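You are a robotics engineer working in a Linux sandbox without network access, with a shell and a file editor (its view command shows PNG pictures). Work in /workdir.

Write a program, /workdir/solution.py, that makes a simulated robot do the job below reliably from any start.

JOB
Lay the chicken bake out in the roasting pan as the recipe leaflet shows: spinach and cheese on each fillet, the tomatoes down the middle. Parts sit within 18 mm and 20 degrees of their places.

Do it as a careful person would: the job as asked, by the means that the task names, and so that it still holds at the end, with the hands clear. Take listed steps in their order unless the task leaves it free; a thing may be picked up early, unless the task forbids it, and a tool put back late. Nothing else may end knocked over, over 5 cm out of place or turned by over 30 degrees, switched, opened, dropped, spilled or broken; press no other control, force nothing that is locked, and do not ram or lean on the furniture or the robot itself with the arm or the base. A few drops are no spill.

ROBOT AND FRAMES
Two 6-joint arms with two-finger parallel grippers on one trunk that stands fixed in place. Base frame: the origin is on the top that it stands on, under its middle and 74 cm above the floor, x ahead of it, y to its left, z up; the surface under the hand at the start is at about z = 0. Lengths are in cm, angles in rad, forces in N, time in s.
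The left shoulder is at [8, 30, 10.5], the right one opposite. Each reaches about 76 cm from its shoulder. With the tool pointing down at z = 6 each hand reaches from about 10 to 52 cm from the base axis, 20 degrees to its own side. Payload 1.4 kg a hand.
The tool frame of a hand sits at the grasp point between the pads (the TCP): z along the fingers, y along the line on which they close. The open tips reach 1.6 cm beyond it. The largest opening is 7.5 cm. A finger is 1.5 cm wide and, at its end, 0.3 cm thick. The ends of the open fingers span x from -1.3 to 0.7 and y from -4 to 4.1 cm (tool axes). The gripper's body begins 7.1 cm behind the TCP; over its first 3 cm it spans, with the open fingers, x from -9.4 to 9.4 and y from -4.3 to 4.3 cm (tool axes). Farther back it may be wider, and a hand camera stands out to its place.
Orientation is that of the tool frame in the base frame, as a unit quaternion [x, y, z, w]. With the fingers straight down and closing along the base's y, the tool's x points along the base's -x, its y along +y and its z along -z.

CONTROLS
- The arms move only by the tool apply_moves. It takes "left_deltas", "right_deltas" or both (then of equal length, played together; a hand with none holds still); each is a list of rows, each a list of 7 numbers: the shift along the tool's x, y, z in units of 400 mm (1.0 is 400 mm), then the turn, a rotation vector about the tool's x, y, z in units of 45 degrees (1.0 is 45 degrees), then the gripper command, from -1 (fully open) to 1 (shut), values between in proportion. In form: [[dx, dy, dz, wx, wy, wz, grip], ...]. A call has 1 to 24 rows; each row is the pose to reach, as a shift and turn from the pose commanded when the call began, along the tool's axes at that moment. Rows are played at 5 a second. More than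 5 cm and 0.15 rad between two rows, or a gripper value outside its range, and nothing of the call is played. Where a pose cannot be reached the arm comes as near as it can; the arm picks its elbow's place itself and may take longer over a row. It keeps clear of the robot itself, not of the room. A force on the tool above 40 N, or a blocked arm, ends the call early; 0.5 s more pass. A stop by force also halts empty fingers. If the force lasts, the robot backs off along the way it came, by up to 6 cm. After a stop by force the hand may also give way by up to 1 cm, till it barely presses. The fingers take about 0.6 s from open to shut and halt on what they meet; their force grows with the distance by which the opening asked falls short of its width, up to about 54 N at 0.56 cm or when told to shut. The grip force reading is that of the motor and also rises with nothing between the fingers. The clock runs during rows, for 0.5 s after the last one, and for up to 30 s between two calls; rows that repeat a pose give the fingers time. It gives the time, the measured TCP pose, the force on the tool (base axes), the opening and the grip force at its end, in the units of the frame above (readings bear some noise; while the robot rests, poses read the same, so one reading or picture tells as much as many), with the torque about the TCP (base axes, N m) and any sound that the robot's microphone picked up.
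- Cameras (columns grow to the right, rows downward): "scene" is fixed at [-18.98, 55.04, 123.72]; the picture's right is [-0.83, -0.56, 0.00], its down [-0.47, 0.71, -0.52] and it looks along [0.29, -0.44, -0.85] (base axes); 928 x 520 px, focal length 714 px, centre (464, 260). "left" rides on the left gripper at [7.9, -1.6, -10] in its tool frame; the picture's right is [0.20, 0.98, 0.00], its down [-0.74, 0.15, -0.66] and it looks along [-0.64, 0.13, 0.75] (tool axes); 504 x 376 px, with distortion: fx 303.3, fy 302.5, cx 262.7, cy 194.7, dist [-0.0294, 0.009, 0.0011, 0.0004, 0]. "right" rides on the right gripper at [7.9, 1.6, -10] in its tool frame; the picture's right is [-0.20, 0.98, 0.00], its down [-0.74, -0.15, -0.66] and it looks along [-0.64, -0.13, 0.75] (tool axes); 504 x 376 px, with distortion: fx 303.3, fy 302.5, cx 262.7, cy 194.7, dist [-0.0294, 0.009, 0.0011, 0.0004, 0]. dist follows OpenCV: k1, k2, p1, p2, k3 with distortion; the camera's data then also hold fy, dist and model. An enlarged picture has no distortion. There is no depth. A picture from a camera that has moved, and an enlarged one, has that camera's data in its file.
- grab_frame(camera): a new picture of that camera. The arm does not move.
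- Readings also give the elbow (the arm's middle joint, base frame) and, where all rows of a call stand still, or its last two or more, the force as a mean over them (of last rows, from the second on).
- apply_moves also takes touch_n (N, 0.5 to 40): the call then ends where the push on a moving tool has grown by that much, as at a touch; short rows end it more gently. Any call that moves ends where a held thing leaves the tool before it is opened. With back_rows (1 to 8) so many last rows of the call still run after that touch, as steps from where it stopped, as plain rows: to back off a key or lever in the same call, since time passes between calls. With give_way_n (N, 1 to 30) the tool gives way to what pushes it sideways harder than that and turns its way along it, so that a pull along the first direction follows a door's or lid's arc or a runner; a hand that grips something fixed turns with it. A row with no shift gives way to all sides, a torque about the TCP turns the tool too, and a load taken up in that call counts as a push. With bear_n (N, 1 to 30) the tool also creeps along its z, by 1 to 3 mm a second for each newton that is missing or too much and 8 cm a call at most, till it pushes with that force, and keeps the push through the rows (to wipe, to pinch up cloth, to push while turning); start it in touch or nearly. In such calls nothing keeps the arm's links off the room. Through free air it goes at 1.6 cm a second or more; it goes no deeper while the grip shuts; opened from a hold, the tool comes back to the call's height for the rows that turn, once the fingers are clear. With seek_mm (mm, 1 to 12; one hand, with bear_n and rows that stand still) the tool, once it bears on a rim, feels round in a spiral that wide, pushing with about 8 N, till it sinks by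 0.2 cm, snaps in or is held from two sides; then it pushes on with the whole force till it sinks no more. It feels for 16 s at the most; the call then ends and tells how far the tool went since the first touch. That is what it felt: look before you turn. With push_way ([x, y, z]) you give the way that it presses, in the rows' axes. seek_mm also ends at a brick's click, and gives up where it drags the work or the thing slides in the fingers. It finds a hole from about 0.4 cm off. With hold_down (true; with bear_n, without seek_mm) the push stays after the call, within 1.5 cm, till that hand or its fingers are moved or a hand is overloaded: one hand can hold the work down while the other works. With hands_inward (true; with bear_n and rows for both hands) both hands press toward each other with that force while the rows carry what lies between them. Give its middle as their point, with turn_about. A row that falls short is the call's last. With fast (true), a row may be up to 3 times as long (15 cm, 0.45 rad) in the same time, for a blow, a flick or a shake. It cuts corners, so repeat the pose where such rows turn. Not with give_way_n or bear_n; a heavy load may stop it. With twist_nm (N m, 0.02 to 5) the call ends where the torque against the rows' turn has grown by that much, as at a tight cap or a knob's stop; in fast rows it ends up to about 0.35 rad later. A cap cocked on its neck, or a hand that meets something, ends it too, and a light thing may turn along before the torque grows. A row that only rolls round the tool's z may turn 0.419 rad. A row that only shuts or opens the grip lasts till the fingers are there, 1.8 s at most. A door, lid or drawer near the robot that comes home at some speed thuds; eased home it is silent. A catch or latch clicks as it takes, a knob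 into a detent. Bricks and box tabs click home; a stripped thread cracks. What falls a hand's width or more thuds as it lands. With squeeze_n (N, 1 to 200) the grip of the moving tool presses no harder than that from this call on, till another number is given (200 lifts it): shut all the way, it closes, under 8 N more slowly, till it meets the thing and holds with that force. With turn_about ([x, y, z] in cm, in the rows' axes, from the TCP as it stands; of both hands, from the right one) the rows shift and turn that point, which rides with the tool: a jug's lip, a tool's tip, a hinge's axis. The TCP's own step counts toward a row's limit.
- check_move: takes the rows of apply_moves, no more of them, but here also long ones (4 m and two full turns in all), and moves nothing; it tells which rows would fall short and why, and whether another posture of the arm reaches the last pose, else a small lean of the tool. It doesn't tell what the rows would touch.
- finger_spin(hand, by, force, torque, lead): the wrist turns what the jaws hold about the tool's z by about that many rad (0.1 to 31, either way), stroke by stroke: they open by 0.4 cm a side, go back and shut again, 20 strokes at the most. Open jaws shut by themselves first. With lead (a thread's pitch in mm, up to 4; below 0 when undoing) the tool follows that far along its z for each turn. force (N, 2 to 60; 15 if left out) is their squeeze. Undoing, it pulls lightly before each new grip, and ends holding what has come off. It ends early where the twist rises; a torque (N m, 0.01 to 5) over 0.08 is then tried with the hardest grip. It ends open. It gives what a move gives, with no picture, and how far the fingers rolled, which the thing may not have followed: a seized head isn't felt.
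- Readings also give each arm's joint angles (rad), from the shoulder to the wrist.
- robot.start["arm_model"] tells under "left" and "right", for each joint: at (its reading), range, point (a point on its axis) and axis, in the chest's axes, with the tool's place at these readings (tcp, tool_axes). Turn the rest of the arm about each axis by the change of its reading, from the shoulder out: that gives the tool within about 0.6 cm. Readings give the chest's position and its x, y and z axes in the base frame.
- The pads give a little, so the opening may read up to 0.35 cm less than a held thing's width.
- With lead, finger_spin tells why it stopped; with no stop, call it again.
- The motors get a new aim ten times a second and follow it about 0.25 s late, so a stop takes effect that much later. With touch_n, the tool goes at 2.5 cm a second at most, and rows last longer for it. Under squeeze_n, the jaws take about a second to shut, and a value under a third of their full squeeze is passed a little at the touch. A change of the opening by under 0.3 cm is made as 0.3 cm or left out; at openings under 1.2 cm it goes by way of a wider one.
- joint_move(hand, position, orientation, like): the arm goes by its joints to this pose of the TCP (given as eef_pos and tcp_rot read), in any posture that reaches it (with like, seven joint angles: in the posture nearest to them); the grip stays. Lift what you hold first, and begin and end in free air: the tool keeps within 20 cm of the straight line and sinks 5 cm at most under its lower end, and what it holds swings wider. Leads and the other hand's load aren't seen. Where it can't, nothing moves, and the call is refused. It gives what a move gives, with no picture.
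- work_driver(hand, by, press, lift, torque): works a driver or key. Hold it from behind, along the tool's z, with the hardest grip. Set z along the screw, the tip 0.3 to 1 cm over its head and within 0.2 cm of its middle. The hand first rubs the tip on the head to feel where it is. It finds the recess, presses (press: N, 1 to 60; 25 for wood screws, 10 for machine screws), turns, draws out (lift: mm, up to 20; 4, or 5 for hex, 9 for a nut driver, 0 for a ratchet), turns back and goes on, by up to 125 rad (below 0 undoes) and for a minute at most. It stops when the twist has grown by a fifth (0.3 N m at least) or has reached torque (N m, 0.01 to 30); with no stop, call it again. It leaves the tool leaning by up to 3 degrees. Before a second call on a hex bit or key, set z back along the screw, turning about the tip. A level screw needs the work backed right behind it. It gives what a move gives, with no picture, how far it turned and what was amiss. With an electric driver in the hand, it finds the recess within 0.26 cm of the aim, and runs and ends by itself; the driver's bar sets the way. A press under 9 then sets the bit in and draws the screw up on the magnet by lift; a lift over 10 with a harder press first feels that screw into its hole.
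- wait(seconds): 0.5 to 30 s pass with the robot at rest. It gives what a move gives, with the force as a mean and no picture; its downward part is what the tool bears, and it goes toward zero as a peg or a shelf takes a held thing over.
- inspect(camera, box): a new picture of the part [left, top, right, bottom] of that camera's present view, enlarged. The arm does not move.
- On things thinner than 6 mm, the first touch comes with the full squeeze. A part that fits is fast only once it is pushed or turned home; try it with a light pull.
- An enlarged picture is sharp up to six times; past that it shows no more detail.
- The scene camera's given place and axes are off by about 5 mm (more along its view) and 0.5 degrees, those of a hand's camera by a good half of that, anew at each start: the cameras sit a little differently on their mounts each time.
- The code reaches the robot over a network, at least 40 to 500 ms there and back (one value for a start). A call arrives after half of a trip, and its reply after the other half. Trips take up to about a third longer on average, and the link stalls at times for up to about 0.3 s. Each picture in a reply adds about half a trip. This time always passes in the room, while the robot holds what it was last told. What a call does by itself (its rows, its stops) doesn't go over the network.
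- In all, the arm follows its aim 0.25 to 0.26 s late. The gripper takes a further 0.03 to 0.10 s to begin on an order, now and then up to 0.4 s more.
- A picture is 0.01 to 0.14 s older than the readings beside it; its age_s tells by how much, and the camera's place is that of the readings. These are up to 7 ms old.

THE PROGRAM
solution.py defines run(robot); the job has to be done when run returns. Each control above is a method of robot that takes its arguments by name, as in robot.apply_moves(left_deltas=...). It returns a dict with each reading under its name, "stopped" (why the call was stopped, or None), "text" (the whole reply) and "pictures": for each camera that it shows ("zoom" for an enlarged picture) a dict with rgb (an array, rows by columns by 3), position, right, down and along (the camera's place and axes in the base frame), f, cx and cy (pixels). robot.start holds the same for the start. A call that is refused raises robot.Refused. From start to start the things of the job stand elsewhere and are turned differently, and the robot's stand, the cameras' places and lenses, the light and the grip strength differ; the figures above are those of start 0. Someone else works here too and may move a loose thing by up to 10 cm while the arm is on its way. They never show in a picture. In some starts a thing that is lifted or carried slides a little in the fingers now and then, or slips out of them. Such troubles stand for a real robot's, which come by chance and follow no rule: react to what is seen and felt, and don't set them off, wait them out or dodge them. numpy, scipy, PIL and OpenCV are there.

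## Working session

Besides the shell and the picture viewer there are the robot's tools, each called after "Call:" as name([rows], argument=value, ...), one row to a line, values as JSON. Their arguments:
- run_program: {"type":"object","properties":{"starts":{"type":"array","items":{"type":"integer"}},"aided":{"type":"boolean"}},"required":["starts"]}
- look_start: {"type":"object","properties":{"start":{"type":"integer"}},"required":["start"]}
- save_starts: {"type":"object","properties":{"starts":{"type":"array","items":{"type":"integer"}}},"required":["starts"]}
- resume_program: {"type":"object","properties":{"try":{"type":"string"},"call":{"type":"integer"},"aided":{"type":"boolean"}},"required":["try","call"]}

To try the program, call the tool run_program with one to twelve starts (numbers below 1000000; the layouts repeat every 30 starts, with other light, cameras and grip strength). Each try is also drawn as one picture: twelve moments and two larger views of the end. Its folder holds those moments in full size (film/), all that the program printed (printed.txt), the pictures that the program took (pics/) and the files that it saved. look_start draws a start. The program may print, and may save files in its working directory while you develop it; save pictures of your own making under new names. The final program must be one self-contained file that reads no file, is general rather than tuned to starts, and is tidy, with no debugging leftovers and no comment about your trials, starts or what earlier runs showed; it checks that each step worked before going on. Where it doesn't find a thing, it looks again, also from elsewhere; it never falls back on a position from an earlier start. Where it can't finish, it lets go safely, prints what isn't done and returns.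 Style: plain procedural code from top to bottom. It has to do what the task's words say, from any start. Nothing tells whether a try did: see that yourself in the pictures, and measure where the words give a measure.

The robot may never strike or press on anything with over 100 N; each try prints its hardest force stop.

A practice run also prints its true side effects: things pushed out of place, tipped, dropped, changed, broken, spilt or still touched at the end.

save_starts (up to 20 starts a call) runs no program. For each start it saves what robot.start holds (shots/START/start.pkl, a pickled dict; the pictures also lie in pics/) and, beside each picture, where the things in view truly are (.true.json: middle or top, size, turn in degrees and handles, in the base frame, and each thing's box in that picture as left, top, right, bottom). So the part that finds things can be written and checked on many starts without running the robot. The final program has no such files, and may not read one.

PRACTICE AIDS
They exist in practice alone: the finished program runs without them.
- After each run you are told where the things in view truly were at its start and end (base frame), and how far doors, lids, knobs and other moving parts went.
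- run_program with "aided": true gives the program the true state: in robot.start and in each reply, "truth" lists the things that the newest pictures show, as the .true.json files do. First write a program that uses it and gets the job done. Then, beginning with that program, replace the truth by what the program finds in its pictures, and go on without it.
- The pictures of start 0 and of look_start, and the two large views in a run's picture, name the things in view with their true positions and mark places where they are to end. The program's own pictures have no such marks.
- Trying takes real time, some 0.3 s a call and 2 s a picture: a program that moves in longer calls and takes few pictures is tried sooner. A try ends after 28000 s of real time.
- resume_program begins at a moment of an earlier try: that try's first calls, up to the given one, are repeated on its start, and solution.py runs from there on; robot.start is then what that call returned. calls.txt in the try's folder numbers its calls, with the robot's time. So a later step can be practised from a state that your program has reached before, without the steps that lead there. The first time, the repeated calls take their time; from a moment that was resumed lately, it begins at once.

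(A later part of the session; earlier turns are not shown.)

```bash
cd /workdir && cat src/d_plan.py
```

```text
# ---------------------------------------------------------------- planning grasps and ways

# A grip is a tilt and a cant of the fingers, and a height of their tips over the piece's underside.
# A piece stays level only if it is set down with the grip with which it was taken. The steeply
# tilted and the canted grips are for pieces that lie close to an arm's foot.
GRIPS = [(np.radians(tilt), np.radians(cant), height) for tilt, cant, height in
         [*product(range(-30, 31, 5), [0], [0.3, 0.9]), *product([-35, -40], [0], [0.3]),
          *product([-20, -30, -40], [-9, 9], [0.2])]]
HEADINGS = np.radians(np.arange(-180, 180, 8))
WIDTH = {name: 2 * OUTLINE[name][:, 1].max() for name in PIECES}
SPARE = 1.0  # least opening beyond a piece's width
JOINT_MARGIN = 0.04
LEVELS = np.r_[np.arange(0, 9, 0.2), np.arange(9, 22)]  # heights of the maps of free room
REGRASP_COST = 3.0


def gripper_points(gap):
    """Points on the hull of the gripper, its camera and the wrist, in the tool frame."""
    points = []
    for side in (-1, 1):
        sections = finger_sections(gap, side)
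        for front, back in zip(sections, sections[1:]):
            corners = np.linspace(front, back, 4, endpoint=False)
            points += [corners.reshape(-1, 3), (corners[:, :2] + corners[:, 2:]).reshape(-1, 3) / 2]
        points.append(sections[-1])
        points.append([[x, side * 4.4, -7] for x in (-9.4, -6, -2, 1.5)])
        points.append([[x, side * 3.0, z] for x, z in ((7, -8.7), (10.2, -10), (9.5, -12.5))])
    points.append([[-9.4, 0, -7], [7, 0, -8.7], [10.2, 0, -10]])
    points += [np.c_[circle(3.8, 6) - (4.4, 0), np.full(6, z)] for z in (-13, -20, -27)]
    return np.vstack(points)


def free_room(world, without=()):
    """For each level over the table, a map of the distance to anything that reaches that level."""
    height = relief(world, without)[0]
    room = np.empty((len(LEVELS), *height.shape), np.float16)
    for k, z in enumerate(LEVELS):
        distance = cv2.distanceTransform((height <= z).astype(np.uint8), cv2.DIST_L2, 3)
        room[k] = np.minimum((distance - 0.5) * CELL, 5)
    return room


def clearance(room, hull, place, rot, drop):
    """Least sideways distance from a hull to anything, at each pose, were it lower by the drop."""
    points = hull @ np.swapaxes(rot, -1, -2) + place[..., None, :]
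    level = np.searchsorted(LEVELS[1:], points[..., 2] - drop + 0.1)
    return room[(level, *cells(points))].min(-1).astype(float)


def grasp_clearance(room, gap, place, rot):
    """The gripper's clearance at a grasp, where only the fingertips may come down close."""
    hull = gripper_points(gap)
    return clearance(room, hull, place, rot, 0.1 + 0.6 * ramp(hull[:, 2], TIP, -2))


def reach_room(world, hand, q):
    """Room to the joints' limits, both as they read and as they truly stand."""
    truly = q + arm_errors(world, hand)[OFFSETS]
    swing = INWARD_SWING - SIDE[hand] * q[..., 0]
    return np.min([joint_room(q), joint_room(truly) + 0.02, swing], 0)


def self_room(world, hand, q, gap):
    """The hand's distance from the robot, both as the joints read and as they truly stand."""
    truly = inverse(hand, *true_tool(world, hand, q))
    return np.fmin(body_room(hand, q, gap), body_room(hand, truly, gap))


def widest_gap(world, hand, room, name, grasp):
    """An opening that leaves the fingers about as much room outside as toward the piece."""
    q = joints_for(world, hand, *grasp)
    for spare in (2.4, 2.0, 1.6, 1.3):
        gap = WIDTH[name] + spare
        outside = grasp_clearance(room, gap, *grasp)
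        if outside > spare / 2 - 0.3 and self_room(world, hand, q, gap) > 1.2:
            return gap
    return WIDTH[name] + SPARE


def grasp_pose(world, name, pose, grip, heading):
    """The tool's pose that holds a piece at this pose between the ends of the pads."""
    tilt, cant, height = grip
    rot = attitude(heading, tilt, cant)
    height += 0.2 * name.endswith('tomato') + (WIDTH[name] + SPARE) / 2 * abs(np.sin(cant))
    pinch = pose[:3] + [0, 0, height + 0.7 * abs(np.sin(tilt)) + 0.6 * np.cos(tilt)]
    return pinch - rot @ (world['slid'] + [0, 0, TIP - 0.6]), rot


def way_up(hand, place, rot):
    """The shift for each cm of lift: straight up, but back along the fingers by the arm's foot."""
    out, back = (place - BASE[hand])[..., :2], rot[..., 2] / rot[..., 2:, 2]
    slanted = (np.linalg.norm(out, axis=-1) < 16) & ((out * back[..., :2]).sum(-1) > 0)
    return np.where(slanted[..., None], back, [0.0, 0.0, 1.0])


def hold_costs(world, hand, room, name, place, rot):
    """How awkward each of these grasps is for an arm; infinite where it lacks room or reach."""
    q, gap = joints_for(world, hand, place, rot), WIDTH[name] + SPARE
    slack = reach_room(world, hand, q)
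    clear, body = np.zeros((2, *slack.shape))
    ok = slack > JOINT_MARGIN
    clear[ok] = grasp_clearance(room, gap, place[ok], rot[ok])
    ok &= clear > 0.1
    lifted = joints_for(world, hand, place[ok] + 5 * way_up(hand, place[ok], rot[ok]), rot[ok])
    body[ok] = np.fmin(self_room(world, hand, q[ok], gap), self_room(world, hand, lifted, gap))
    cost = (0.4 * ramp(slack, 0.15, 0) + 3 * ramp(q[..., 2], 1.1, 0.6) ** 2 + 0.5 * q[..., 4] ** 2
            + 0.1 * abs(q[..., 5]) + 0.05 * abs(q[..., 5] - world['aim'][hand][5])
            + 3 * ramp(clear, 1.1, 0.1) ** 2 + 20 * ramp(body, 2.2, -0.8) ** 2)
    for arm, at, axes in world['baulked']:
        apart = np.linalg.norm(place - at, axis=-1) + 10 * np.linalg.norm(rot - axes, axis=(-2, -1))
        cost += 5 * ramp(apart, 6, 0) * (arm == hand)
    return np.where(ok & (body > -0.8), cost, np.inf)


def hold_options(world, room, name, pose):
    """Cost and heading of each way (hand, grip, a fillet's end) to hold a piece at a pose."""
    headings = pose[3] + np.array([0, np.pi]) if name == 'fillet' else HEADINGS
    grasps = [grasp_pose(world, name, pose, grip, headings) for grip in GRIPS]
    place, rot = map(np.array, zip(*grasps))
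    effort = np.array([[0.5 * (tilt / 0.35) ** 2 + 20 * abs(cant) + 0.75 * (height > 0.5)]
                       for tilt, cant, height in GRIPS])
    costs = effort + np.array([hold_costs(world, hand, room, name, place, rot) for hand in HANDS])
    if name == 'fillet':
        return costs, np.broadcast_to(headings, costs.shape)
    return costs.min(2, keepdims=True), headings[costs.argmin(2)][..., None]


def planned_grasp(world, room, leg, pose):
    """The leg's grip on its piece at a pose, with the best heading there; None without room."""
    name, way = leg['piece']['name'], leg['way']
    costs, headings = hold_options(world, room, name, pose)
    if np.isinf(costs[way]):
        return None
    return grasp_pose(world, name, pose, GRIPS[way[1]], headings[way])


def footprint(name, pose, scale):
    """The map's cells under a piece at a pose."""
    rings = [OUTLINE[name] * scale * part for part in (1, 0.7, 0.35)]
    return cells(to_table(pose, np.vstack(rings)))


def occupants(world, name, pose):
    """The things that are in the way of a piece at this pose."""
    height, owner = relief(world)
    under = footprint(name, pose, 0.9)
    higher = owner[under][height[under] > pose[2] + 0.6]
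    return [thing for thing in world['things'] if thing['at'] in higher]


def resting_places(world, name):
    """Free poses at which a piece may be put by, each with a cost; its own tray is best."""
    height = relief(world)[0]
    free = cv2.distanceTransform((height < FLOOR + 0.2).astype(np.uint8), cv2.DIST_L2, 3) * CELL
    if name == 'fillet':
        tolls, step, yaws = {'fillet tray': 0, 'pan': 0}, 3.0, np.arange(8) * np.pi / 4
    else:
        tolls, step, yaws = {'topping tray': 0, 'pan': 2, 'fillet tray': 8}, 2.0, [0]
    places = []
    for vessel in things_named(world, *tolls):
        base, half = pose_of(world, vessel), OUTLINE[vessel['name']].max(0) - 3
        for x, y, yaw in product(*(np.arange(-end, end, step) for end in half), yaws):
            pose = np.r_[to_table(base, np.array([x, y])), FLOOR, base[3] + yaw]
            if free[footprint(name, pose, 1)].min() > 0.9:
                places.append((pose, tolls[vessel['name']]))
    return places


def make_leg(piece, pose, ways, place=None):
    """One pick and set-down of a piece by the cheapest way, maybe to a place of the recipe."""
    way = np.unravel_index(ways.argmin(), ways.shape)
    return {'piece': piece, 'to': pose, 'way': way, 'hand': HANDS[way[0]], 'place': place}


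def plan_move(world, pieces, goal, place):
    """The first leg of the cheapest way to bring one of the pieces to the goal, or None.

    Where no one grip serves both ends, the piece is put by, once or twice, and taken again.
    """
    name, plans, takes = place[0], [], []
    for piece in pieces:
        room = free_room(world, [piece])
        take = hold_options(world, room, name, pose_of(world, piece))[0]
        leave = hold_options(world, room, name, goal)[0]
        takes.append(take)
        plans.append(((take + leave).min(), make_leg(piece, goal, take + leave, place)))
    rests = resting_places(world, name) if min(cost for cost, _ in plans) > REGRASP_COST + 2 else []
    if rests:
        room = free_room(world)
        rest = np.array([hold_options(world, room, name, pose)[0] for pose, _ in rests])
        toll = REGRASP_COST + np.array([toll for _, toll in rests])
        flat = rest.reshape(len(rest), -1)
        onward = toll + (flat + leave.ravel()).min(1)
        onward = np.minimum(onward, toll + (flat + (flat + onward[:, None]).min(0)).min(1))
        for piece, take in zip(pieces, takes):
            total = (flat + take.ravel()).min(1) + onward
            k = total.argmin()
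            plans.append((total[k], make_leg(piece, rests[k][0], take + rest[k])))
    cost, leg = min(plans, key=lambda plan: plan[0])
    return leg if np.isfinite(cost) else None


def plan_putting_by(world, name, take, room):
    """The best resting pose for a piece, given each way's cost to take it, and the ways there."""
    best = np.inf, None, None
    for pose, toll in resting_places(world, name):
        in_pan = any(covers(world, pan, pose) for pan in things_named(world, 'pan'))
        ways = take + hold_options(world, room, name, pose)[0] + toll + 10 * in_pan
        if ways.min() < best[0]:
            best = ways.min(), pose, ways
    return best[1:]


def posture(world, hand, place, rot, pivot=None):
    """Joint readings for a tool pose, leaning the fingers outward about the pivot if need be."""
    pivot = place if pivot is None else pivot
    out = pivot[:2] - BASE[hand][:2]
    axis = np.r_[out[1], -out[0], 0] / np.linalg.norm(out)
    lean = Rotation.from_rotvec(np.radians(np.arange(40))[:, None] * axis).as_matrix()
    q = joints_for(world, hand, pivot + lean @ (place - pivot), lean @ rot)
    q[1:, 5] = np.clip(q[1:, 5], JOINT_LOW[5] + 0.1, JOINT_HIGH[5] - 0.1)
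    best = q[np.minimum(reach_room(world, hand, q), JOINT_MARGIN / 2).argmax()]
    return world['aim'][hand] if np.isnan(best).any() else np.clip(best, JOINT_LOW, JOINT_HIGH)


def joint_path(postures):
    """Closely spaced postures along straight lines in joint space."""
    return np.vstack([np.linspace(start, end, 60) for start, end in zip(postures, postures[1:])])


def drawn_in(hand, q):
    """A high posture near the arm's base, from which it can swing round freely."""
    return np.array([SIDE[hand] * min(SIDE[hand] * q[0], 1.1), 0.0, 1.6, 1.4, 0.0, q[5]])


def route(world, hand, goal, margin):
    """Postures that lead from the present one to the goal, clear of everything by the margin."""
    start, room, gap = world['aim'][hand], free_room(world), world['gap'][hand]
    hull = gripper_points(gap)
    if world['held'][hand]:
        hull = np.vstack([hull, held_points(world, hand)])

    def shortfall(via):
        path = joint_path([start, *via, goal])
        place, rot = true_tool(world, hand, path)
        clear = np.array([clearance(room, hull, place, rot, 1.5),
                          self_room(world, hand, path, gap)])
        needed = margin
        for end in (0, -1):
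            gone = np.linalg.norm(place - place[end], axis=1)
            needed = np.minimum(needed, clear[:, [end]] - 0.2 + 0.1 * gone)
        return (np.maximum(needed - clear, 0) ** 2).sum()

    def backed(q):
        place, rot = true_tool(world, hand, q)
        return posture(world, hand, place + 6 * way_up(hand, place, rot), rot)

    middle = (start + goal) / 2
    first, halfway, last = (drawn_in(hand, q) for q in (start, middle, goal))
    vias = [[], [0.65 * middle + 0.35 * halfway], [halfway], [first, last]]
    vias += [[backed(start), *via, backed(goal)] for via in vias]
    best = np.inf, []
    for via in vias:
        best = min(best, (shortfall(via), via), key=lambda option: option[0])
        if best[0] == 0:
            break
    return [*best[1], goal]
```

```bash
cd /workdir; awk '$2>620 && $2<1100' runs/023_start25/calls.txt | grep -v check_move | awk '{printf "%s:%s:%s ", $1,$2,substr($4,1,4)} END{print ""}' | fold -w 220 | head -30; ls runs/023_start25/pics | sort -n | awk -F_ '$1>430 && $1<900' | grep png | tr '\n' ' '
```

```text
529:620.5:appl 530:621.6:wait 531:621.7:grab 533:623.8:appl 535:625.8:appl 536:626.9:wait 537:627.0:grab 539:629.6:appl 540:630.7:wait 542:632.4:appl 544:634.7:appl 546:636.1:appl 548:638.1:appl 549:639.2:wait 550:639.3:
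grab 552:645.3:appl 553:646.4:wait 554:646.4:grab 556:650.0:appl 558:651.3:appl 560:652.8:appl 561:653.8:wait 562:654.9:wait 563:655.0:grab 565:658.7:appl 566:659.8:wait 568:663.8:appl 570:666.1:appl 571:667.2:wait 573:6
70.9:appl 574:671.9:wait 576:673.6:appl 577:673.7:grab 578:675.5:wait 579:675.6:grab 581:677.9:appl 582:678.7:join 584:684.1:appl 586:689.4:appl 588:690.9:appl 590:693.7:appl 591:694.8:wait 592:694.8:grab 594:697.2:appl 
595:698.3:wait 596:698.4:grab 598:700.8:appl 599:701.9:wait 600:702.0:grab 602:704.4:appl 603:705.4:wait 604:705.5:grab 606:708.9:appl 608:712.2:appl 609:713.3:wait 610:714.3:wait 611:714.4:grab 613:716.6:appl 614:717.7:
wait 615:717.8:grab 617:720.0:appl 618:721.1:wait 619:722.1:wait 620:722.2:grab 622:724.4:appl 623:725.5:wait 624:725.6:grab 626:727.8:appl 627:728.9:wait 628:729.0:grab 630:731.1:appl 631:732.2:wait 632:732.3:grab 634:7
36.5:appl 636:740.6:appl 638:744.6:appl 639:745.7:wait 640:746.8:wait 641:746.9:grab 643:749.3:appl 644:750.4:wait 645:750.5:grab 647:752.9:appl 648:754.0:wait 649:754.0:grab 651:756.6:appl 652:757.7:wait 653:757.8:grab 
655:760.2:appl 656:761.3:wait 657:761.4:grab 659:763.8:appl 660:764.9:wait 661:764.9:grab 663:767.3:appl 664:768.4:wait 665:769.5:wait 666:769.5:grab 668:774.0:appl 669:775.0:wait 670:775.1:grab 672:777.3:appl 673:778.4:
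wait 674:778.5:grab 676:780.7:appl 677:781.8:wait 678:781.8:grab 680:784.0:appl 681:785.1:wait 682:785.2:grab 684:787.4:appl 685:788.5:wait 686:788.5:grab 688:792.1:appl 690:795.6:appl 692:797.2:appl 694:798.8:appl 696:8
01.6:appl 697:802.7:wait 698:802.7:grab 700:805.1:appl 701:806.2:wait 702:806.3:grab 704:808.7:appl 705:809.8:wait 706:809.9:grab 708:812.2:appl 709:813.3:wait 710:813.4:grab 712:816.8:appl 714:820.1:appl 715:821.1:wait 
716:821.2:grab 718:823.4:appl 719:824.7:wait 720:824.8:grab 722:827.0:appl 723:828.1:wait 724:829.1:wait 725:829.2:grab 727:831.4:appl 728:832.5:wait 729:832.6:grab 731:834.8:appl 732:835.9:wait 733:835.9:grab 735:838.1:
appl 736:839.3:wait 737:839.3:grab 739:843.5:appl 741:847.7:appl 743:851.8:appl 744:852.8:wait 745:853.9:wait 746:854.0:grab 748:856.4:appl 749:857.5:wait 750:857.5:grab 752:859.9:appl 753:861.0:wait 754:861.1:grab 756:8
63.5:appl 757:864.6:wait 758:864.7:grab 760:867.0:appl 761:868.1:wait 762:868.2:grab 764:870.6:appl 765:871.7:wait 766:872.8:wait 767:872.9:grab 769:875.3:appl 770:876.3:wait 771:876.4:grab 773:880.8:appl 774:881.9:wait 
775:882.0:grab 777:884.2:appl 778:885.3:wait 779:885.4:grab 781:887.6:appl 782:888.6:wait 783:888.7:grab 785:890.9:appl 786:892.0:wait 787:892.1:grab 789:894.3:appl 790:895.4:wait 791:895.5:grab 793:899.0:appl 795:902.5:
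appl 797:936.2:appl 798:937.3:wait 799:937.3:grab 801:941.1:appl 803:942.5:appl 805:944.2:appl 806:945.2:wait 807:945.3:grab 809:949.0:appl 810:950.1:wait 812:953.8:appl 814:956.0:appl 815:957.1:wait 817:960.8:appl 818:9
61.9:wait 819:962.0:grab 821:964.1:appl 823:966.2:appl 824:967.3:wait 825:968.4:wait 826:968.5:grab 828:971.1:appl 829:972.2:wait 831:973.9:appl 833:976.2:appl 835:977.5:appl 837:979.2:appl 838:980.3:wait 839:980.4:grab 
841:993.6:appl 842:994.7:wait 843:994.8:grab 845:997.8:appl 847:999.1:appl 849:1001.0:appl 850:1002.1:wait 851:1003.2:wait 852:1003.2:grab 854:1006.4:appl 855:1007.4:wait 857:1010.9:appl 859:1013.2:appl 860:1014.2:wait 8
62:1018.0:appl 863:1019.0:wait 864:1019.1:grab 866:1021.2:appl 868:1023.3:appl 869:1024.3:wait 870:1024.4:grab 872:1027.2:appl 873:1028.3:wait 875:1030.1:appl 877:1032.3:appl 879:1033.7:appl 881:1035.4:appl 882:1036.4:wa
it 883:1036.5:grab 885:1045.5:appl 887:1047.1:appl 889:1050.4:appl 890:1051.5:wait 891:1051.6:grab 893:1054.0:appl 894:1055.0:wait 895:1055.1:grab 897:1057.5:appl 898:1058.6:wait 899:1058.7:grab 901:1061.1:appl 902:1062.
2:wait 903:1062.3:grab 905:1065.7:appl 907:1068.9:appl 908:1070.0:wait 909:1071.1:wait 910:1071.2:grab 912:1073.4:appl 913:1074.5:wait 914:1074.5:grab 916:1076.8:appl 917:1077.8:wait 918:1078.9:wait 919:1079.0:grab 921:1
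081.2:appl 922:1082.3:wait 923:1083.3:wait 924:1083.4:grab 926:1085.6:appl 927:1086.7:wait 928:1086.8:grab 930:1089.0:appl 931:1090.0:wait 932:1090.1:grab 934:1094.5:appl 936:1098.5:appl 
435_left.png 439_left.png 449_left.png 463_left.png 470_left.png 486_left.png 492_right.png 502_right.png 515_right.png 522_right.png 535_right.png 540_right.png 544_right.png 553_right.png 576_right.png 582_right.png 595_right.png 599_right.png 609_right.png 623_right.png 625_right.png 639_left.png 643_left.png 647_left.png 651_left.png 658_left.png 662_left.png 668_left.png 672_left.png 676_left.png 680_left.png 689_left.png 693_left.png 697_left.png 701_left.png 706_left.png 710_left.png 715_left.png 719_left.png 723_left.png 727_left.png 731_left.png 735_left.png 748_right.png 752_right.png 756_right.png 760_right.png 766_right.png 770_right.png 775_right.png 779_right.png 783_right.png 787_right.png 797_right.png 801_right.png 805_right.png 809_right.png 813_right.png 818_right.png 822_right.png 826_right.png 830_right.png 834_right.png 838_right.png 843_right.png 851_right.png 860_right.png 872_right.png 879_right.png 892_right.png 897_right.png 
```

```bash
cd /workdir && python - <<'E'
import cv2,glob,os,numpy as np
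d='runs/023_start25/pics/'
ns=['595_right','599_right','609_right','623_right','625_right','748_right','752_right','756_right','760_right','843_right','851_right','860_right']
ims=[]
for n in ns:
    im=cv2.imread(d+n+'.png');cv2.putText(im,n,(5,20),0,0.7,(0,255,255),2);ims.append(im)
g=np.vstack([np.hstack(ims[i:i+4]) for i in range(0,12,4)])
cv2.imwrite('/tmp/a.png',g)
E
ls runs/023_start25/film; sed -n 570,584p runs/023_start25/calls.txt; ls runs/023_start25/pics | grep -E '^6[012]' | head -30
```

```text
00_0s.png
01_57s.png
02_109s.png
03_176s.png
04_306s.png
05_474s.png
06_721s.png
07_894s.png
08_1103s.png
09_1357s.png
10_1694s.png
11_2009s.png
570 666.1 s apply_moves
571 667.2 s wait
572 667.5 s check_move
573 670.9 s apply_moves
574 671.9 s wait
575 672.0 s check_move
576 673.6 s apply_moves
577 673.7 s grab_frame
578 675.5 s wait
579 675.6 s grab_frame
580 676.4 s check_move
581 677.9 s apply_moves
582 678.7 s joint_move
583 678.9 s check_move
584 684.1 s apply_moves
609_right.json
609_right.png
623_right.json
623_right.png
625_right.json
625_right.png
```

View /tmp/a.png

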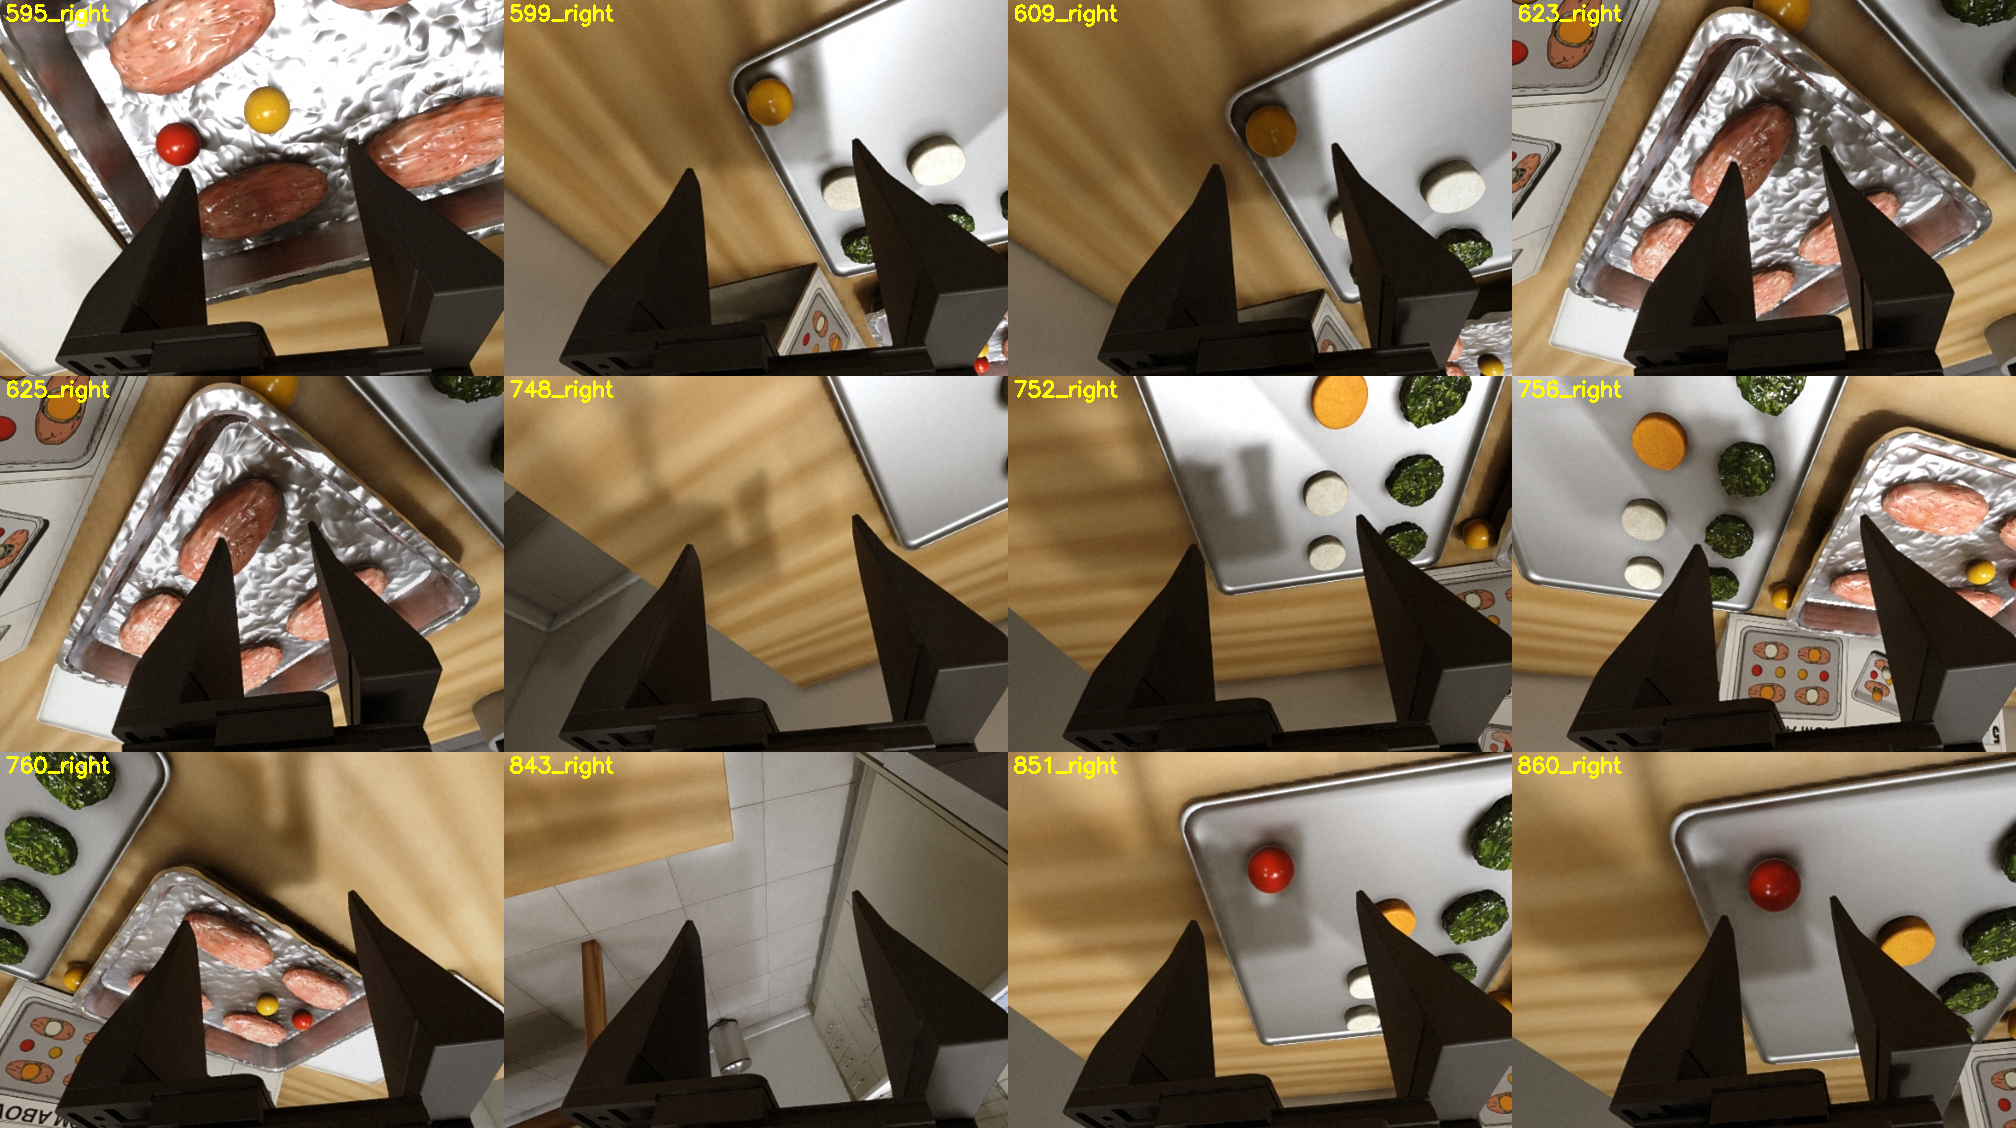

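Call:
save_starts(starts=[25,26,27,28,29])

```text
shots/25: start.pkl, pics/000_scene.true.json, pics/000_right.true.json, pics/000_left.true.json
shots/26: start.pkl, pics/000_scene.true.json, pics/000_right.true.json, pics/000_left.true.json
shots/27: start.pkl, pics/000_scene.true.json, pics/000_right.true.json, pics/000_left.true.json
shots/28: start.pkl, pics/000_scene.true.json, pics/000_right.true.json, pics/000_left.true.json
shots/29: start.pkl, pics/000_scene.true.json, pics/000_right.true.json, pics/000_left.true.json
```

```bash
cd /workdir && cat dev/rp.py dev/sv.py; cat dev/debug.py; cat dev/fake.py; cat dev/build.sh
```

```text
from common import *
import solution as S
from solution import *
NM={'raw chicken fillet':'fillet','spinach portion':'spinach','mozzarella round':'mozzarella','cheddar round':'cheddar','red cherry tomato':'red tomato','yellow cherry tomato':'yellow tomato','foil-lined roasting pan':'pan','steel tray':'topping tray','white tray':'fillet tray'}
def tpose(t): return np.r_[t['centre'][:2],t['foot_top_z'][0],np.radians(t['yaw'])*(NM[t['name']] in VESSELS+['fillet'])]
def loadlog(d):
    s,log=pickle.load(open(f'/workdir/runs/{d}/log.pkl','rb'))
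    for k,kw,r in log:
        for p in r.get('pictures',{}).values(): p['rgb']=cv2.imdecode(p['rgb'],1)
    return s,log
def views_of(s,log):
    w=new_world(s)
    for n,(k,kw,r) in enumerate(log):
        if k=='grab_frame':
            h=kw['camera'];v=make_view(w,h,r['pictures'][h]);v.update(n=n+1,truth=r.get('truth'),pic=r['pictures'][h],reply=w['reply']);yield v
        elif 'left_eef_pos' in r: w['reply']=r
from rp import *
import time,resource
for run in sys.argv[1:]:
    s,log=pickle.load(open(f'/workdir/runs/{run}/log.pkl','rb'));w=new_world(s);V=[];T={}
    for k,kw,r in log:
        if k=='grab_frame':
            h=kw['camera'];p=dict(r['pictures'][h]);p['rgb']=cv2.imdecode(p['rgb'],1);V.append(make_view(w,h,p))
            for t in r.get('truth') or []:
                if t['name'] in NM: T[NM[t['name']],tuple(t['centre'])]=tpose(t)
            if len(V)==32: break
        elif 'left_eef_pos' in r: w['reply']=r
    del log;t0=time.time()
    for h in HANDS: calibrate_mount(w,h,[v for v in V if v['hand']==h])
    observe_table(w,V);bad=[];E=[]
    for t in w['things']:
        p=pose_of(w,t);c=[q for (n,_),q in T.items() if n==t['name']]
        e=min([np.linalg.norm(q[:3]-p[:3])+3*abs(wrap(q[3]-p[3]))*(t['name']=='fillet') for q in c]+[99]);E.append(e)
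        if e>.6: bad.append((t['name'],p.round(1),round(e,1)))
    print(run,dict(Counter(t['name'] for t in things_named(w,*PIECES))-NEEDED),dict(NEEDED-Counter(t['name'] for t in w['things'])),len(w['things']),'err %.2f'%np.median(E),bad,'minseen',min(t['seen'] for t in w['things']),'%.0fs'%(time.time()-t0),resource.getrusage(0).ru_maxrss//1024,'MB',flush=True);del V


# ======== development tracing (not part of the final program)
import pickle as _pk, time as _tm
np.set_printoptions(precision=2, suppress=True, linewidth=200)
_NM={'raw chicken fillet':'fillet','spinach portion':'spinach','mozzarella round':'mozzarella','cheddar round':'cheddar','red cherry tomato':'red tomato','yellow cherry tomato':'yellow tomato','foil-lined roasting pan':'pan','steel tray':'topping tray','white tray':'fillet tray'}
_LOG = []; _OUT = []; _EV = Counter(); _S = {}
def _p(*a): _OUT.append(' '.join(map(str, a)))
class _Spy:
    def __init__(s, r): s.r = r; s.start = r.start; s.Refused = r.Refused; s.n = 0; s.truth = None; s.truths = []
    def __getattr__(s, k):
        def call(**kw):
            s.n += 1
            try: out = getattr(s.r, k)(**kw)
            except s.Refused as e:
                _p('  !! refused', s.n + 0, k, e); _EV['refused'] += 1; s.n -= 1; raise
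            keep = dict(out)
            if 'pictures' in out: keep['pictures'] = {c: dict(p, rgb=cv2.imencode('.png', p['rgb'])[1]) for c, p in out['pictures'].items()}
            if k == 'grab_frame' and out.get('truth'): s.truth = out['truth']; s.truths.append(out['truth'])
            _LOG.append((k, kw, keep))
            odd = [out['text']] * ('fall short' in out['text']) if k == 'check_move' else [l for l in out.get('text', '').split('\n') if l and not l.startswith(('left', 'right', 'chest', 'head', 'time_s', 'taken', 'stops so far'))]
            if out.get('stopped') or odd: _p('  !! call', s.n, k, out.get('stopped') or odd); _EV['stop' if out.get('stopped') else 'note'] += 1
            return out
        return call
def _wrap(name, before=None, after=None):
    f = globals()[name]
    def g(*a, **k):
        if before: before(*a, **k)
        r = f(*a, **k)
        if after: after(r, *a, **k)
        return r
    globals()[name] = g
def _tp(t): return np.r_[t['centre'][:2], t['foot_top_z'][0], np.radians(t['yaw'])]
def _err(rb, w, t):
    p = pose_of(w, t); c = [_tp(x) for x in rb.truth or [] if _NM.get(x['name']) == t['name']]
    if not c: return '-'
    b = min(c, key=lambda x: np.linalg.norm(x[:3] - p[:3])); d = p - b
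    return '%s%s' % (d[:3].round(1), ' %.0f' % np.degrees(wrap(d[3])) if t['name'] == 'fillet' else '')
def _things(w): return '; '.join('%s %.1f %.1f %.1f%s (%d/%d)' % (t['name'][:5], *pose_of(w, t)[:3], ' %.0f' % np.degrees(wrap(pose_of(w, t)[3])) if t['name'] in VESSELS + ['fillet'] else '', t['seen'], t['missed']) for t in w['things'])
def _sv(r, rb, w):
    _S['w'] = w; _EV['survey'] += 1
    _p('SURVEY call', rb.n, 'n', w['counted'], _things(w), 'leaflet', w['leaflet'], *[np.degrees(arm_errors(w, h)[:6]).round(1) for h in HANDS])
_wrap('survey', before=lambda rb, w: rb.truths.clear(), after=_sv)
def _leg(rb, w, leg):
    _EV['leg'] += 1; _EV['relay'] += not leg['place']
    _p('LEG call', rb.n, 't', w['reply']['time_s'], leg['piece']['name'], pose_of(w, leg['piece']), '->', leg['to'], leg['hand'], 'tilt %.0f cant %.0f rise %.1f' % (*np.degrees(GRIPS[leg['way'][1]][:2]), GRIPS[leg['way'][1]][2]), leg['place'] or 'RELAY')
def _picked(r, rb, w, leg):
    _EV['nopick'] += not r
    _p('  pick', r, 'gap', w['reply'][leg['hand'] + '_finger_gap'], 'seen', leg['piece']['seen'], 'err', _err(rb, w, leg['piece']))
_wrap('pick', before=_leg, after=_picked)
_wrap('put_down', after=lambda r, rb, w, leg: _p('  put', (pose_of(w, leg['piece']) - (0 if leg['to'] is None else leg['to'])), 'seen', leg['piece']['seen'], 'known', leg['piece'] in w['things'], 'err', _err(rb, w, leg['piece'])))
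def _ds(r, rb, w, h, g):
    f = w['reply'][h + '_wrist_force']; _EV['nodesc'] += not r; _S['fz'] = max(_S.get('fz', 0), f[2])
    _p('  lower', r, 'calls', rb.n - w['n0'], 'miss', tool_now(w, h)[0] - g[0], 'aim dz %.2f' % (forward(h, w['aim'][h])[0] - forward(h, read_joints(h, w['reply']))[0])[2], 'force', f, 'gap %.1f' % w['gap'][h], 'q', w['aim'][h], 'self %.1f' % self_room(w, h, w['aim'][h], w['gap'][h]))
_wrap('lower', before=lambda rb, w, *a: w.update(n0=rb.n), after=_ds)
def _diff(r, rb, w, h):
    gone = [t for t in w['pre'] if t not in w['things']]; new = [t for t in w['things'] if t not in w['pre']]
    if gone or new or w['stale']:
        _EV['gone'] += len(gone); _EV['new'] += len(new)
        _p('  LOOK call', rb.n, 'gone', [(t['name'], pose_of(w, t), _err(rb, w, t)) for t in gone], 'new', [(t['name'], pose_of(w, t), _err(rb, w, t)) for t in new], 'stale', w['stale'], [t['name'] for t in things_named(w, *VESSELS) if t['missed']])
_wrap('look', before=lambda rb, w, h: w.update(pre=list(w['things'])), after=_diff)
def _bo(rb, w, h, g):
    _EV['baulk'] += 1; _p('  BAULK call', rb.n, h, g[0], 'self', self_room(w, h, joints_for(w, h, *g), w['gap'][h]).round(1))
_wrap('back_off', before=_bo)
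def _ra(rb, w, h): _EV['adrift'] += 1; _p('  ADRIFT call', rb.n, h)
_wrap('regain_aim', before=_ra)
def _sl(r, w, v):
    if w['slid'] is not w['sl0']: _EV['slid'] += 1; _p('  SLID', w['slid'])
_wrap('observe_held_fillet', before=lambda w, v: w.update(sl0=w['slid']), after=_sl)
def _verdict(rb):
    T = {}
    for tr in rb.truths:
        for t in tr:
            if t['name'] in _NM: T[_NM[t['name']], tuple(np.round(t['centre'], 1))] = _tp(t)
    pans = [p for (n, _), p in T.items() if n == 'pan']
    if not pans: return 'no truth'
    pan = pans[-1]; out = []; worst = ang = 0
    for name, spot in PLACES:
        g = np.r_[to_table(pan, np.array(spot, float)), {'spinach': 2.6, 'mozzarella': 4.2, 'cheddar': 4.2}.get(name, .4)]
        c = [p for (n, _), p in T.items() if n == name]
        if not c: out.append(name + ' unseen'); continue
        b = min(c, key=lambda p: np.linalg.norm(p[:3] - g)); d = np.linalg.norm(b[:3] - g); a = abs(np.degrees(wrap(b[3] - pan[3]))) * (name == 'fillet')
        if d > 1.8 and len({tuple(np.round(p[:2] / 3)) for p in c}) < NEEDED[name]: out.append(name + ' unlisted')
        elif d > 1.8 or a > 20: out.append('%s %s off %.1f %.0f' % (name, spot, d, a))
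        else: worst = max(worst, d); ang = max(ang, a)
    return '%s worst %.1f cm %.0f deg' % (out or 'OK', worst, ang)
_run = run
def run(robot):
    spy = _Spy(robot); t = _tm.process_time()
    try: _run(spy)
    finally:
        _p('VERDICT', _verdict(spy), dict(+_EV), 'fz %.0f' % _S.get('fz', 0), 'cpu', round(_tm.process_time() - t)); print(_OUT[-1])
        open('trace.txt', 'w').write('\n'.join(_OUT) + '\n')
        _pk.dump((robot.start, _LOG), open('log.pkl', 'wb'))
from common import *
import time
exec(open('/workdir/solution.py').read().split('# ======== development')[0])
NM={'raw chicken fillet':'fillet','spinach portion':'spinach','mozzarella round':'mozzarella','cheddar round':'cheddar','red cherry tomato':'red tomato','yellow cherry tomato':'yellow tomato','foil-lined roasting pan':'pan','steel tray':'topping tray','white tray':'fillet tray'}
RED={14:(12,-37),9:(9.7,-17.1),7:None,10:(16,-37)}
class Fake:
    class Refused(Exception): pass
    def __init__(s,st,rng):
        s.start=st;s.q={h:read_joints(h,st) for h in HANDS};s.gap=dict.fromkeys(HANDS,7.5);s.n=0;s.short=0;s.minself=9;s.rng=rng;s.bias=rng.normal()*.4;s.t=0;s.bad=[]
    def rep(s):
        r={'stopped':None,'text':'','time_s':s.t}
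        for h in HANDS:
            q=s.q[h];d=SIDE[h];r[h+'_joint angles']=[d*q[0],q[1],0,q[2],q[3],d*q[4]+np.pi/2,d*q[5]];r[h+'_finger_gap']=s.gap[h]
        return r
    def rows(s,kw):
        h='left' if 'left_deltas' in kw else 'right';r=np.array(kw[h+'_deltas']);p,R=forward(h,s.q[h])
        P=p+r[:,:3]*40@R.T;Q=R@Rotation.from_rotvec(r[:,3:6]*np.pi/4).as_matrix()
        assert len(r)<=24 and np.isfinite(r).all()
        assert np.linalg.norm(np.diff(np.vstack([p,P]),axis=0),axis=1).max()<5
        return h,inverse(h,P,Q),r[-1,6]
    def check_move(s,**kw):
        h,q,g=s.rows(kw);bad=(body_room(h,q,s.gap[h])+s.bias<0).any() or (joint_room(q)<-.01).any();s.short+=bad
        return {'text':'would fall short' if bad else 'ok'}
    def apply_moves(s,squeeze_n=0,**kw):
        h,q,g=s.rows(kw);s.n+=1;s.t+=len(q)/5+.8;w=s.w
        s.gap[h]=WIDTH[w['held'][h]['name']]-.15 if w['held'][h] else (1-g)/2*7.5
        m=self_room(w,h,q,s.gap[h]).min();s.minself=min(s.minself,m)
        ht=relief(w)[0];P,R=true_tool(w,h,q);pts=gripper_points(s.gap[h])@np.swapaxes(R,1,2)+P[:,None]
        if w['held'][h] and len(q)==8 and abs(q-q[0]).max()<1e-6: ht=ht*0
        pen=(ht[cells(pts)]-pts[...,2]).max()
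        if pen>0.15: s.bad.append((s.n,h,round(float(pen),1),pts.reshape(-1,3)[(ht[cells(pts)]-pts[...,2]).argmax()].round()))
        s.q[h]=q[-1];return s.rep()
    def wait(s,seconds): s.t+=seconds;return s.rep()
    def joint_move(s,hand,position,orientation,like):
        s.q[hand]=inverse(hand,np.array(position),Rotation.from_quat(orientation).as_matrix());return s.rep()
def take_view(robot,world,hand): return {'hand':hand}
def calibrate_mount(*a): pass
def observe_held_fillet(*a): pass
def observe_near(world,view):
    for t in world['things']: t['seen']=1
    return True
def observe_table(w,views):
    if w['things']: return
    T=truth(LAY);P={}
    for t in T:
        n=NM[t['name']];p=np.r_[t['centre'][:2],t['foot_top_z'][0],np.radians(t['yaw'])*(n in VESSELS+['fillet'])];add_thing(w,n,p);P.setdefault(n,[]).append(p)
    sp=np.array(P['spinach']);f=np.array(P['fillet'])
    if 'topping tray' not in P: add_thing(w,'topping tray',[sp[:,0].max()-10.05,np.median(sp[:,1])-7.2,0,-np.pi/2])
    add_thing(w,'fillet tray',[*f[:,:2].mean(0),0,-np.pi/2])
    w['leaflet']=np.array([52.,3,0,0])
    for n in PIECES:
        while count_pieces(w,n)<NEEDED[n]:
            if n=='red tomato' and RED.get(LAY): add_thing(w,n,[*RED[LAY],0,0]);continue
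            R=[p for p,c in resting_places(w,n) if c==0];add_thing(w,n,R[rng.integers(len(R))])
_pick=pick
def pick(rb,w,leg):
    p=pose_of(w,leg['piece']);r=_pick(rb,w,leg);g=GRIPS[leg['way'][1]]
    L.append('%s%s%s'%(leg['piece']['name'][0],'' if leg['place'] else '*','' if r else '!')+('[%s t%.0f c%.0f]'%(leg['hand'][0],*np.degrees(g[:2])) if p[2]<.2 else ''));return r
for a in sys.argv[1:]:
    LAY=int(a)%30;rng=np.random.default_rng(int(a));st=start(LAY);rb=Fake(st,rng);w=rb.w=new_world(st);L=[];t=time.time()
    for h in HANDS: w['x'][ARM_AT[h]:ARM_AT[h]+6]=rng.normal(size=6)*np.radians([1,1,1,4,2,2])
    lay_out(rb,w)
    print(a,'undone',[p for p in PLACES if not piece_at(w,*p)],''.join(L),'moves',rb.n,'t',round(rb.t),'short',rb.short,'self %.1f bias %.1f pitch %.0f'%(rb.minself,rb.bias,np.degrees(w['x'][ARM_AT['right']+3])),'bad',rb.bad[:4],'cpu',round(time.time()-t),flush=True)
#!/bin/sh
cd /workdir
python - "$1" <<'P'
import glob, sys
parts = sorted(glob.glob('src/[a-e]_*.py')) + ([] if sys.argv[1] == 'final' else ['dev/debug.py'])
open('solution.py', 'w').write('\n\n'.join(open(p).read().strip('\n') + '\n' for p in parts))
P
python -c "import solution"
```

```bash
cd /workdir && sed -n '/^def make_view/,$p' src/b_world.py; sed -n 1,25p src/c_fit.py
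```

```text
def make_view(world, hand, picture):
    """A hand camera's picture, undistorted, as images of how strongly it shows each colour."""
    f, cx, cy = picture['f'], picture['cx'], picture['cy']
    lens = np.array([[f, 0, cx], [0, picture.get('fy', f), cy], [0, 0, 1]])
    ideal = np.array([[f, 0, cx], [0, f, cy], [0, 0, 1]])
    rgb = cv2.undistort(np.ascontiguousarray(picture['rgb']), lens,
                        np.array(picture.get('dist', np.zeros(5)), float), None, ideal)
    log = np.log(cv2.GaussianBlur(rgb[:OPEN_ROWS].astype(np.float32), (0, 0), 0.8) + 8)
    light, red, yellow = log.mean(2), log[..., 0] - log[..., 1], log[..., 1] - log[..., 2]
    grey = (red < 0.09) & (red > -0.15) & (abs(yellow) < 0.16) & (light > 4.6) & (light < 5.4)
    if grey.mean() > 0.06:
        world['cast'][hand] = np.array([np.median(red[grey]), np.median(yellow[grey])])
    red, yellow = red - float(world['cast'][hand][0]), yellow - float(world['cast'][hand][1])
    green = ramp(0.3 * yellow - red, 0.03, 0.16) * ramp(red, 0.12, 0.04) * ramp(light, 5.2, 4.8)
    green = cv2.morphologyEx(green, cv2.MORPH_CLOSE, np.ones((5, 5)))
    # Glare clips the red and pales an orange piece, which then stands out by green over blue.
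    orange = (np.sqrt(np.maximum(red + yellow + 0.1, 0))
              + 0.007 * np.exp(log[..., 1]) * (1 - np.exp(-np.maximum(yellow, 0))))
    images = {
        'light': light, 'hue': red / np.maximum(yellow, 0.1),
        'pink': ramp(red - 0.7 * yellow, 0.0, 0.2) * ramp(red, 1.1, 0.8),
        'red': ramp(red - 0.5 * yellow, 0.25, 0.7),
        'orange': 1.2 * orange * np.maximum(ramp(red, -0.08, 0.0), ramp(log[..., 0], 5.4, 5.5)),
        'green': green,
        'dark green': green - cv2.morphologyEx(light, cv2.MORPH_OPEN, np.ones((5, 5))),
        'cream': yellow * ramp(yellow, 0.3, 0.15), 'grey': ramp(red + yellow, 0.35, 0.1),
    }
    view = {key: image.astype(np.float16) for key, image in images.items()}
    view.update(hand=hand, q=read_joints(hand, world['reply']), sway=np.zeros(6), lens=ideal,
                gap=world['reply'][hand + '_finger_gap'])
    view['open'] = open_part(view, [held_points(world, hand)] if world['held'][hand] else [])
    return view


def project(view, cam, points):
    """The pixels at which a camera (its place and axes) shows the points."""
    eye, axes = cam
    ray = (points - eye) @ axes @ view['lens'].T
    return ray[..., :2] / np.maximum(ray[..., 2:], 1)


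def mount(hand, errors):
    """The camera's place and axes in the tool frame."""
    return (CAMERA_PLACE[hand] + errors[MOUNT_SHIFT],
            Rotation.from_rotvec(errors[MOUNT_TURN]).as_matrix() @ CAMERA_AXES[hand])


def camera(world, view, errors=None, sway=None):
    """The camera's true place and axes over the table."""
    hand = view['hand']
    errors = arm_errors(world, hand) if errors is None else errors
    sway = view['sway'] if sway is None else sway
    place, rot = true_tool(world, hand, view['q'] + sway, errors)
    eye, axes = mount(hand, errors)
    return place + rot @ eye, rot @ axes


def open_part(view, held):
    """Mask of the pixels that show neither the gripper nor the bodies that it holds."""
    mask = np.zeros(view['light'].shape, np.uint8)
    mask[3:-3, 3:-3] = 1
    fingers = [finger_sections(view['gap'], side)[k:k + 2].reshape(-1, 3)
               for side in (-1, 1) for k in range(len(FINGER) - 1)]
    cam = CAMERA_PLACE[view['hand']], CAMERA_AXES[view['hand']]
    for part in fingers + held:
        hull = cv2.convexHull(project(view, cam, part).astype(np.int32))
        cv2.fillConvexPoly(mask, hull, 0)
        cv2.polylines(mask, [hull], True, 0, 20)
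    return mask


def sample(image, pixels):
    """An image's values at the pixels, interpolated."""
    pixels = np.atleast_2d(pixels).astype(np.float32)
    values = cv2.remap(image.astype(np.float32), pixels.reshape(-1, 1, 2), None, cv2.INTER_LINEAR)
    return values.reshape(pixels.shape[:-1])


def on_plane(view, cam, pixel, z):
    """The point at height z that a pixel shows."""
    eye, axes = cam
    ray = axes @ np.linalg.solve(view['lens'], [*pixel, 1])
    return eye + ray * (z - eye[2]) / ray[2]


def from_above(view, cam, image, z):
    """An image laid onto the map as if all it shows were at height z; zero where seen too flat."""
    eye, axes = cam
    plane = np.array([[CELL, 0, MAP_LOW[0] - eye[0]], [0, CELL, MAP_LOW[1] - eye[1]],
                      [0, 0, z - eye[2]]])
    top = cv2.warpPerspective(image.astype(np.float32), view['lens'] @ axes.T @ plane, MAP_SIZE,
                              flags=cv2.INTER_LINEAR | cv2.WARP_INVERSE_MAP)
    steep = np.zeros_like(top)
    paint(steep, circle(1.5 * (eye[2] - z)) + eye[:2], 1)
    return top * steep


def band(name, yaw, inner, outer):
    """Averaging kernel over the band between two offsets from a thing's outline."""
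    half = OUTLINE[name].max(0)
    size = int((np.linalg.norm(OUTLINE[name], axis=1).max() + 2) / CELL)
    kernel = np.zeros((2 * size + 1, 2 * size + 1), np.float32)
    for offset, value in ((outer, 1), (inner, 0)):
        if offset > -half.min():
            outline = to_table([0, 0, 0, yaw], OUTLINE[name] * (1 + offset / half))
            corners = np.rint((outline / CELL + size) * 16).astype(np.int32)
            cv2.fillConvexPoly(kernel, corners, value, shift=4)
    return kernel / kernel.sum()


def smooth(image, kernel):
    return cv2.filter2D(image, -1, kernel, borderType=cv2.BORDER_CONSTANT)


def contrast(ink, shown, name, yaw):
    """Map of how much more colour there is within a piece's outline than shows round it."""
    ring = band(name, yaw, 0.5, 1.2)
    outside = smooth(ink, ring) / np.maximum(smooth(shown, ring), 0.3)
    return smooth(ink, band(name, yaw, -9, -0.15)) - outside


def white_discs(view, cam, shown):
    """Map of how well a closed round edge encloses a plain, bright, colourless spot."""
    light = from_above(view, cam, view['light'], 1.9)
    slope = cv2.Sobel(light, -1, 1, 0, scale=1 / 8) + 1j * cv2.Sobel(light, -1, 0, 1, scale=1 / 8)
    lines = slope ** 2 / (abs(slope) ** 2 + 0.012 ** 2) * cv2.erode(shown, None)
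    ring = band('mozzarella', 0, -0.35, 0.2)
    steps = np.arange(len(ring)) - len(ring) // 2
    across = 2 * np.arctan2(steps[:, None], steps[None, :])
    score = (smooth(lines.real.astype(np.float32), ring * np.cos(across))
             + smooth(lines.imag.astype(np.float32), ring * np.sin(across)))
    core = band('mozzarella', 0, -9, -1.1)
    grey = smooth(from_above(view, cam, view['grey'], 1.9), core)
    plain = smooth(abs(slope).astype(np.float32), core) < 0.025
    return 1.3 * score * plain * (grey > 0.6) * (light > 4.3)


def is_orange(view, pixel):
    """Whether a spot is more orange than wood or white cheese, yet not red."""
    orange, hue = (np.median(sample(view[image], pixel + circle(6))) for image in ('orange', 'hue'))
    return orange > 1.4 and hue < 0.55


def spot_pieces(world, view):
    """Likely pieces in a picture: name, pixel and yaw of each."""
    cam = camera(world, view)
    shown = from_above(view, cam, view['open'], 1.9)
    spots = []
    for name in PIECES:
        yaws = np.arange(12) * np.pi / 12 if name == 'fillet' else [0.0]
        if name == 'mozzarella':
            scores = np.array([white_discs(view, cam, shown)])
        else:
            ink = from_above(view, cam, view[COLOUR[name]] * view['open'], 1.9)
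            scores = np.array([contrast(ink, shown, name, yaw) for yaw in yaws])
        best, orange = scores.max(0), COLOUR.get(name) == 'orange'
        peaks = (best > (0.35 if orange else 0.55)) & (best == cv2.dilate(best, np.ones((13, 13))))
        for row, col in np.argwhere(peaks):
            pixel = project(view, cam, np.r_[GRID[row, col], 1.9])
            if not orange or is_orange(view, pixel):
                spots.append({'name': name, 'view': view, 'pixel': pixel, 'score': best[row, col],
                              'yaw': yaws[scores[:, row, col].argmax()]})
    return spots
# ---------------------------------------------------------------- fitting the world to the pictures

EDGE_NOISE = {'mozzarella': 4.0, 'spinach': 3.0, 'pan': 3.0}  # pixels, where it is not 2


def silhouette(view, cam, name, pose):
    """Points round a thing's edge as the camera sees it: in its frame, as pixels, and outward."""
    body = BODY[name]
    if name in VESSELS:
        flat, order = body[:, :2], np.arange(len(body))
    else:
        flat = project(view, cam, to_table(pose, body))
        order = cv2.convexHull(flat.astype(np.float32), returnPoints=False)[:, 0]
    order = np.r_[order, order[0]]
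    way = np.r_[0, np.cumsum(np.linalg.norm(np.diff(flat[order], axis=0), axis=1))]
    count = 72 if name in VESSELS else 40 if name == 'fillet' else 28
    marks = (np.arange(count) + 0.5) * way[-1] / count
    local = np.stack([np.interp(marks, way, body[order, k]) for k in range(3)], 1)
    pixel = project(view, cam, to_table(pose, local))
    along = np.roll(pixel, -1, 0) - np.roll(pixel, 1, 0)
    normal = along[:, ::-1] * [1, -1] / (np.linalg.norm(along, axis=1, keepdims=True) + 1e-9)
    outward = project(view, cam, to_table(pose, local * [1.02, 1.02, 1])) - pixel
    return local, pixel, normal * np.sign(np.sign((outward * normal).sum(1)).sum())
```

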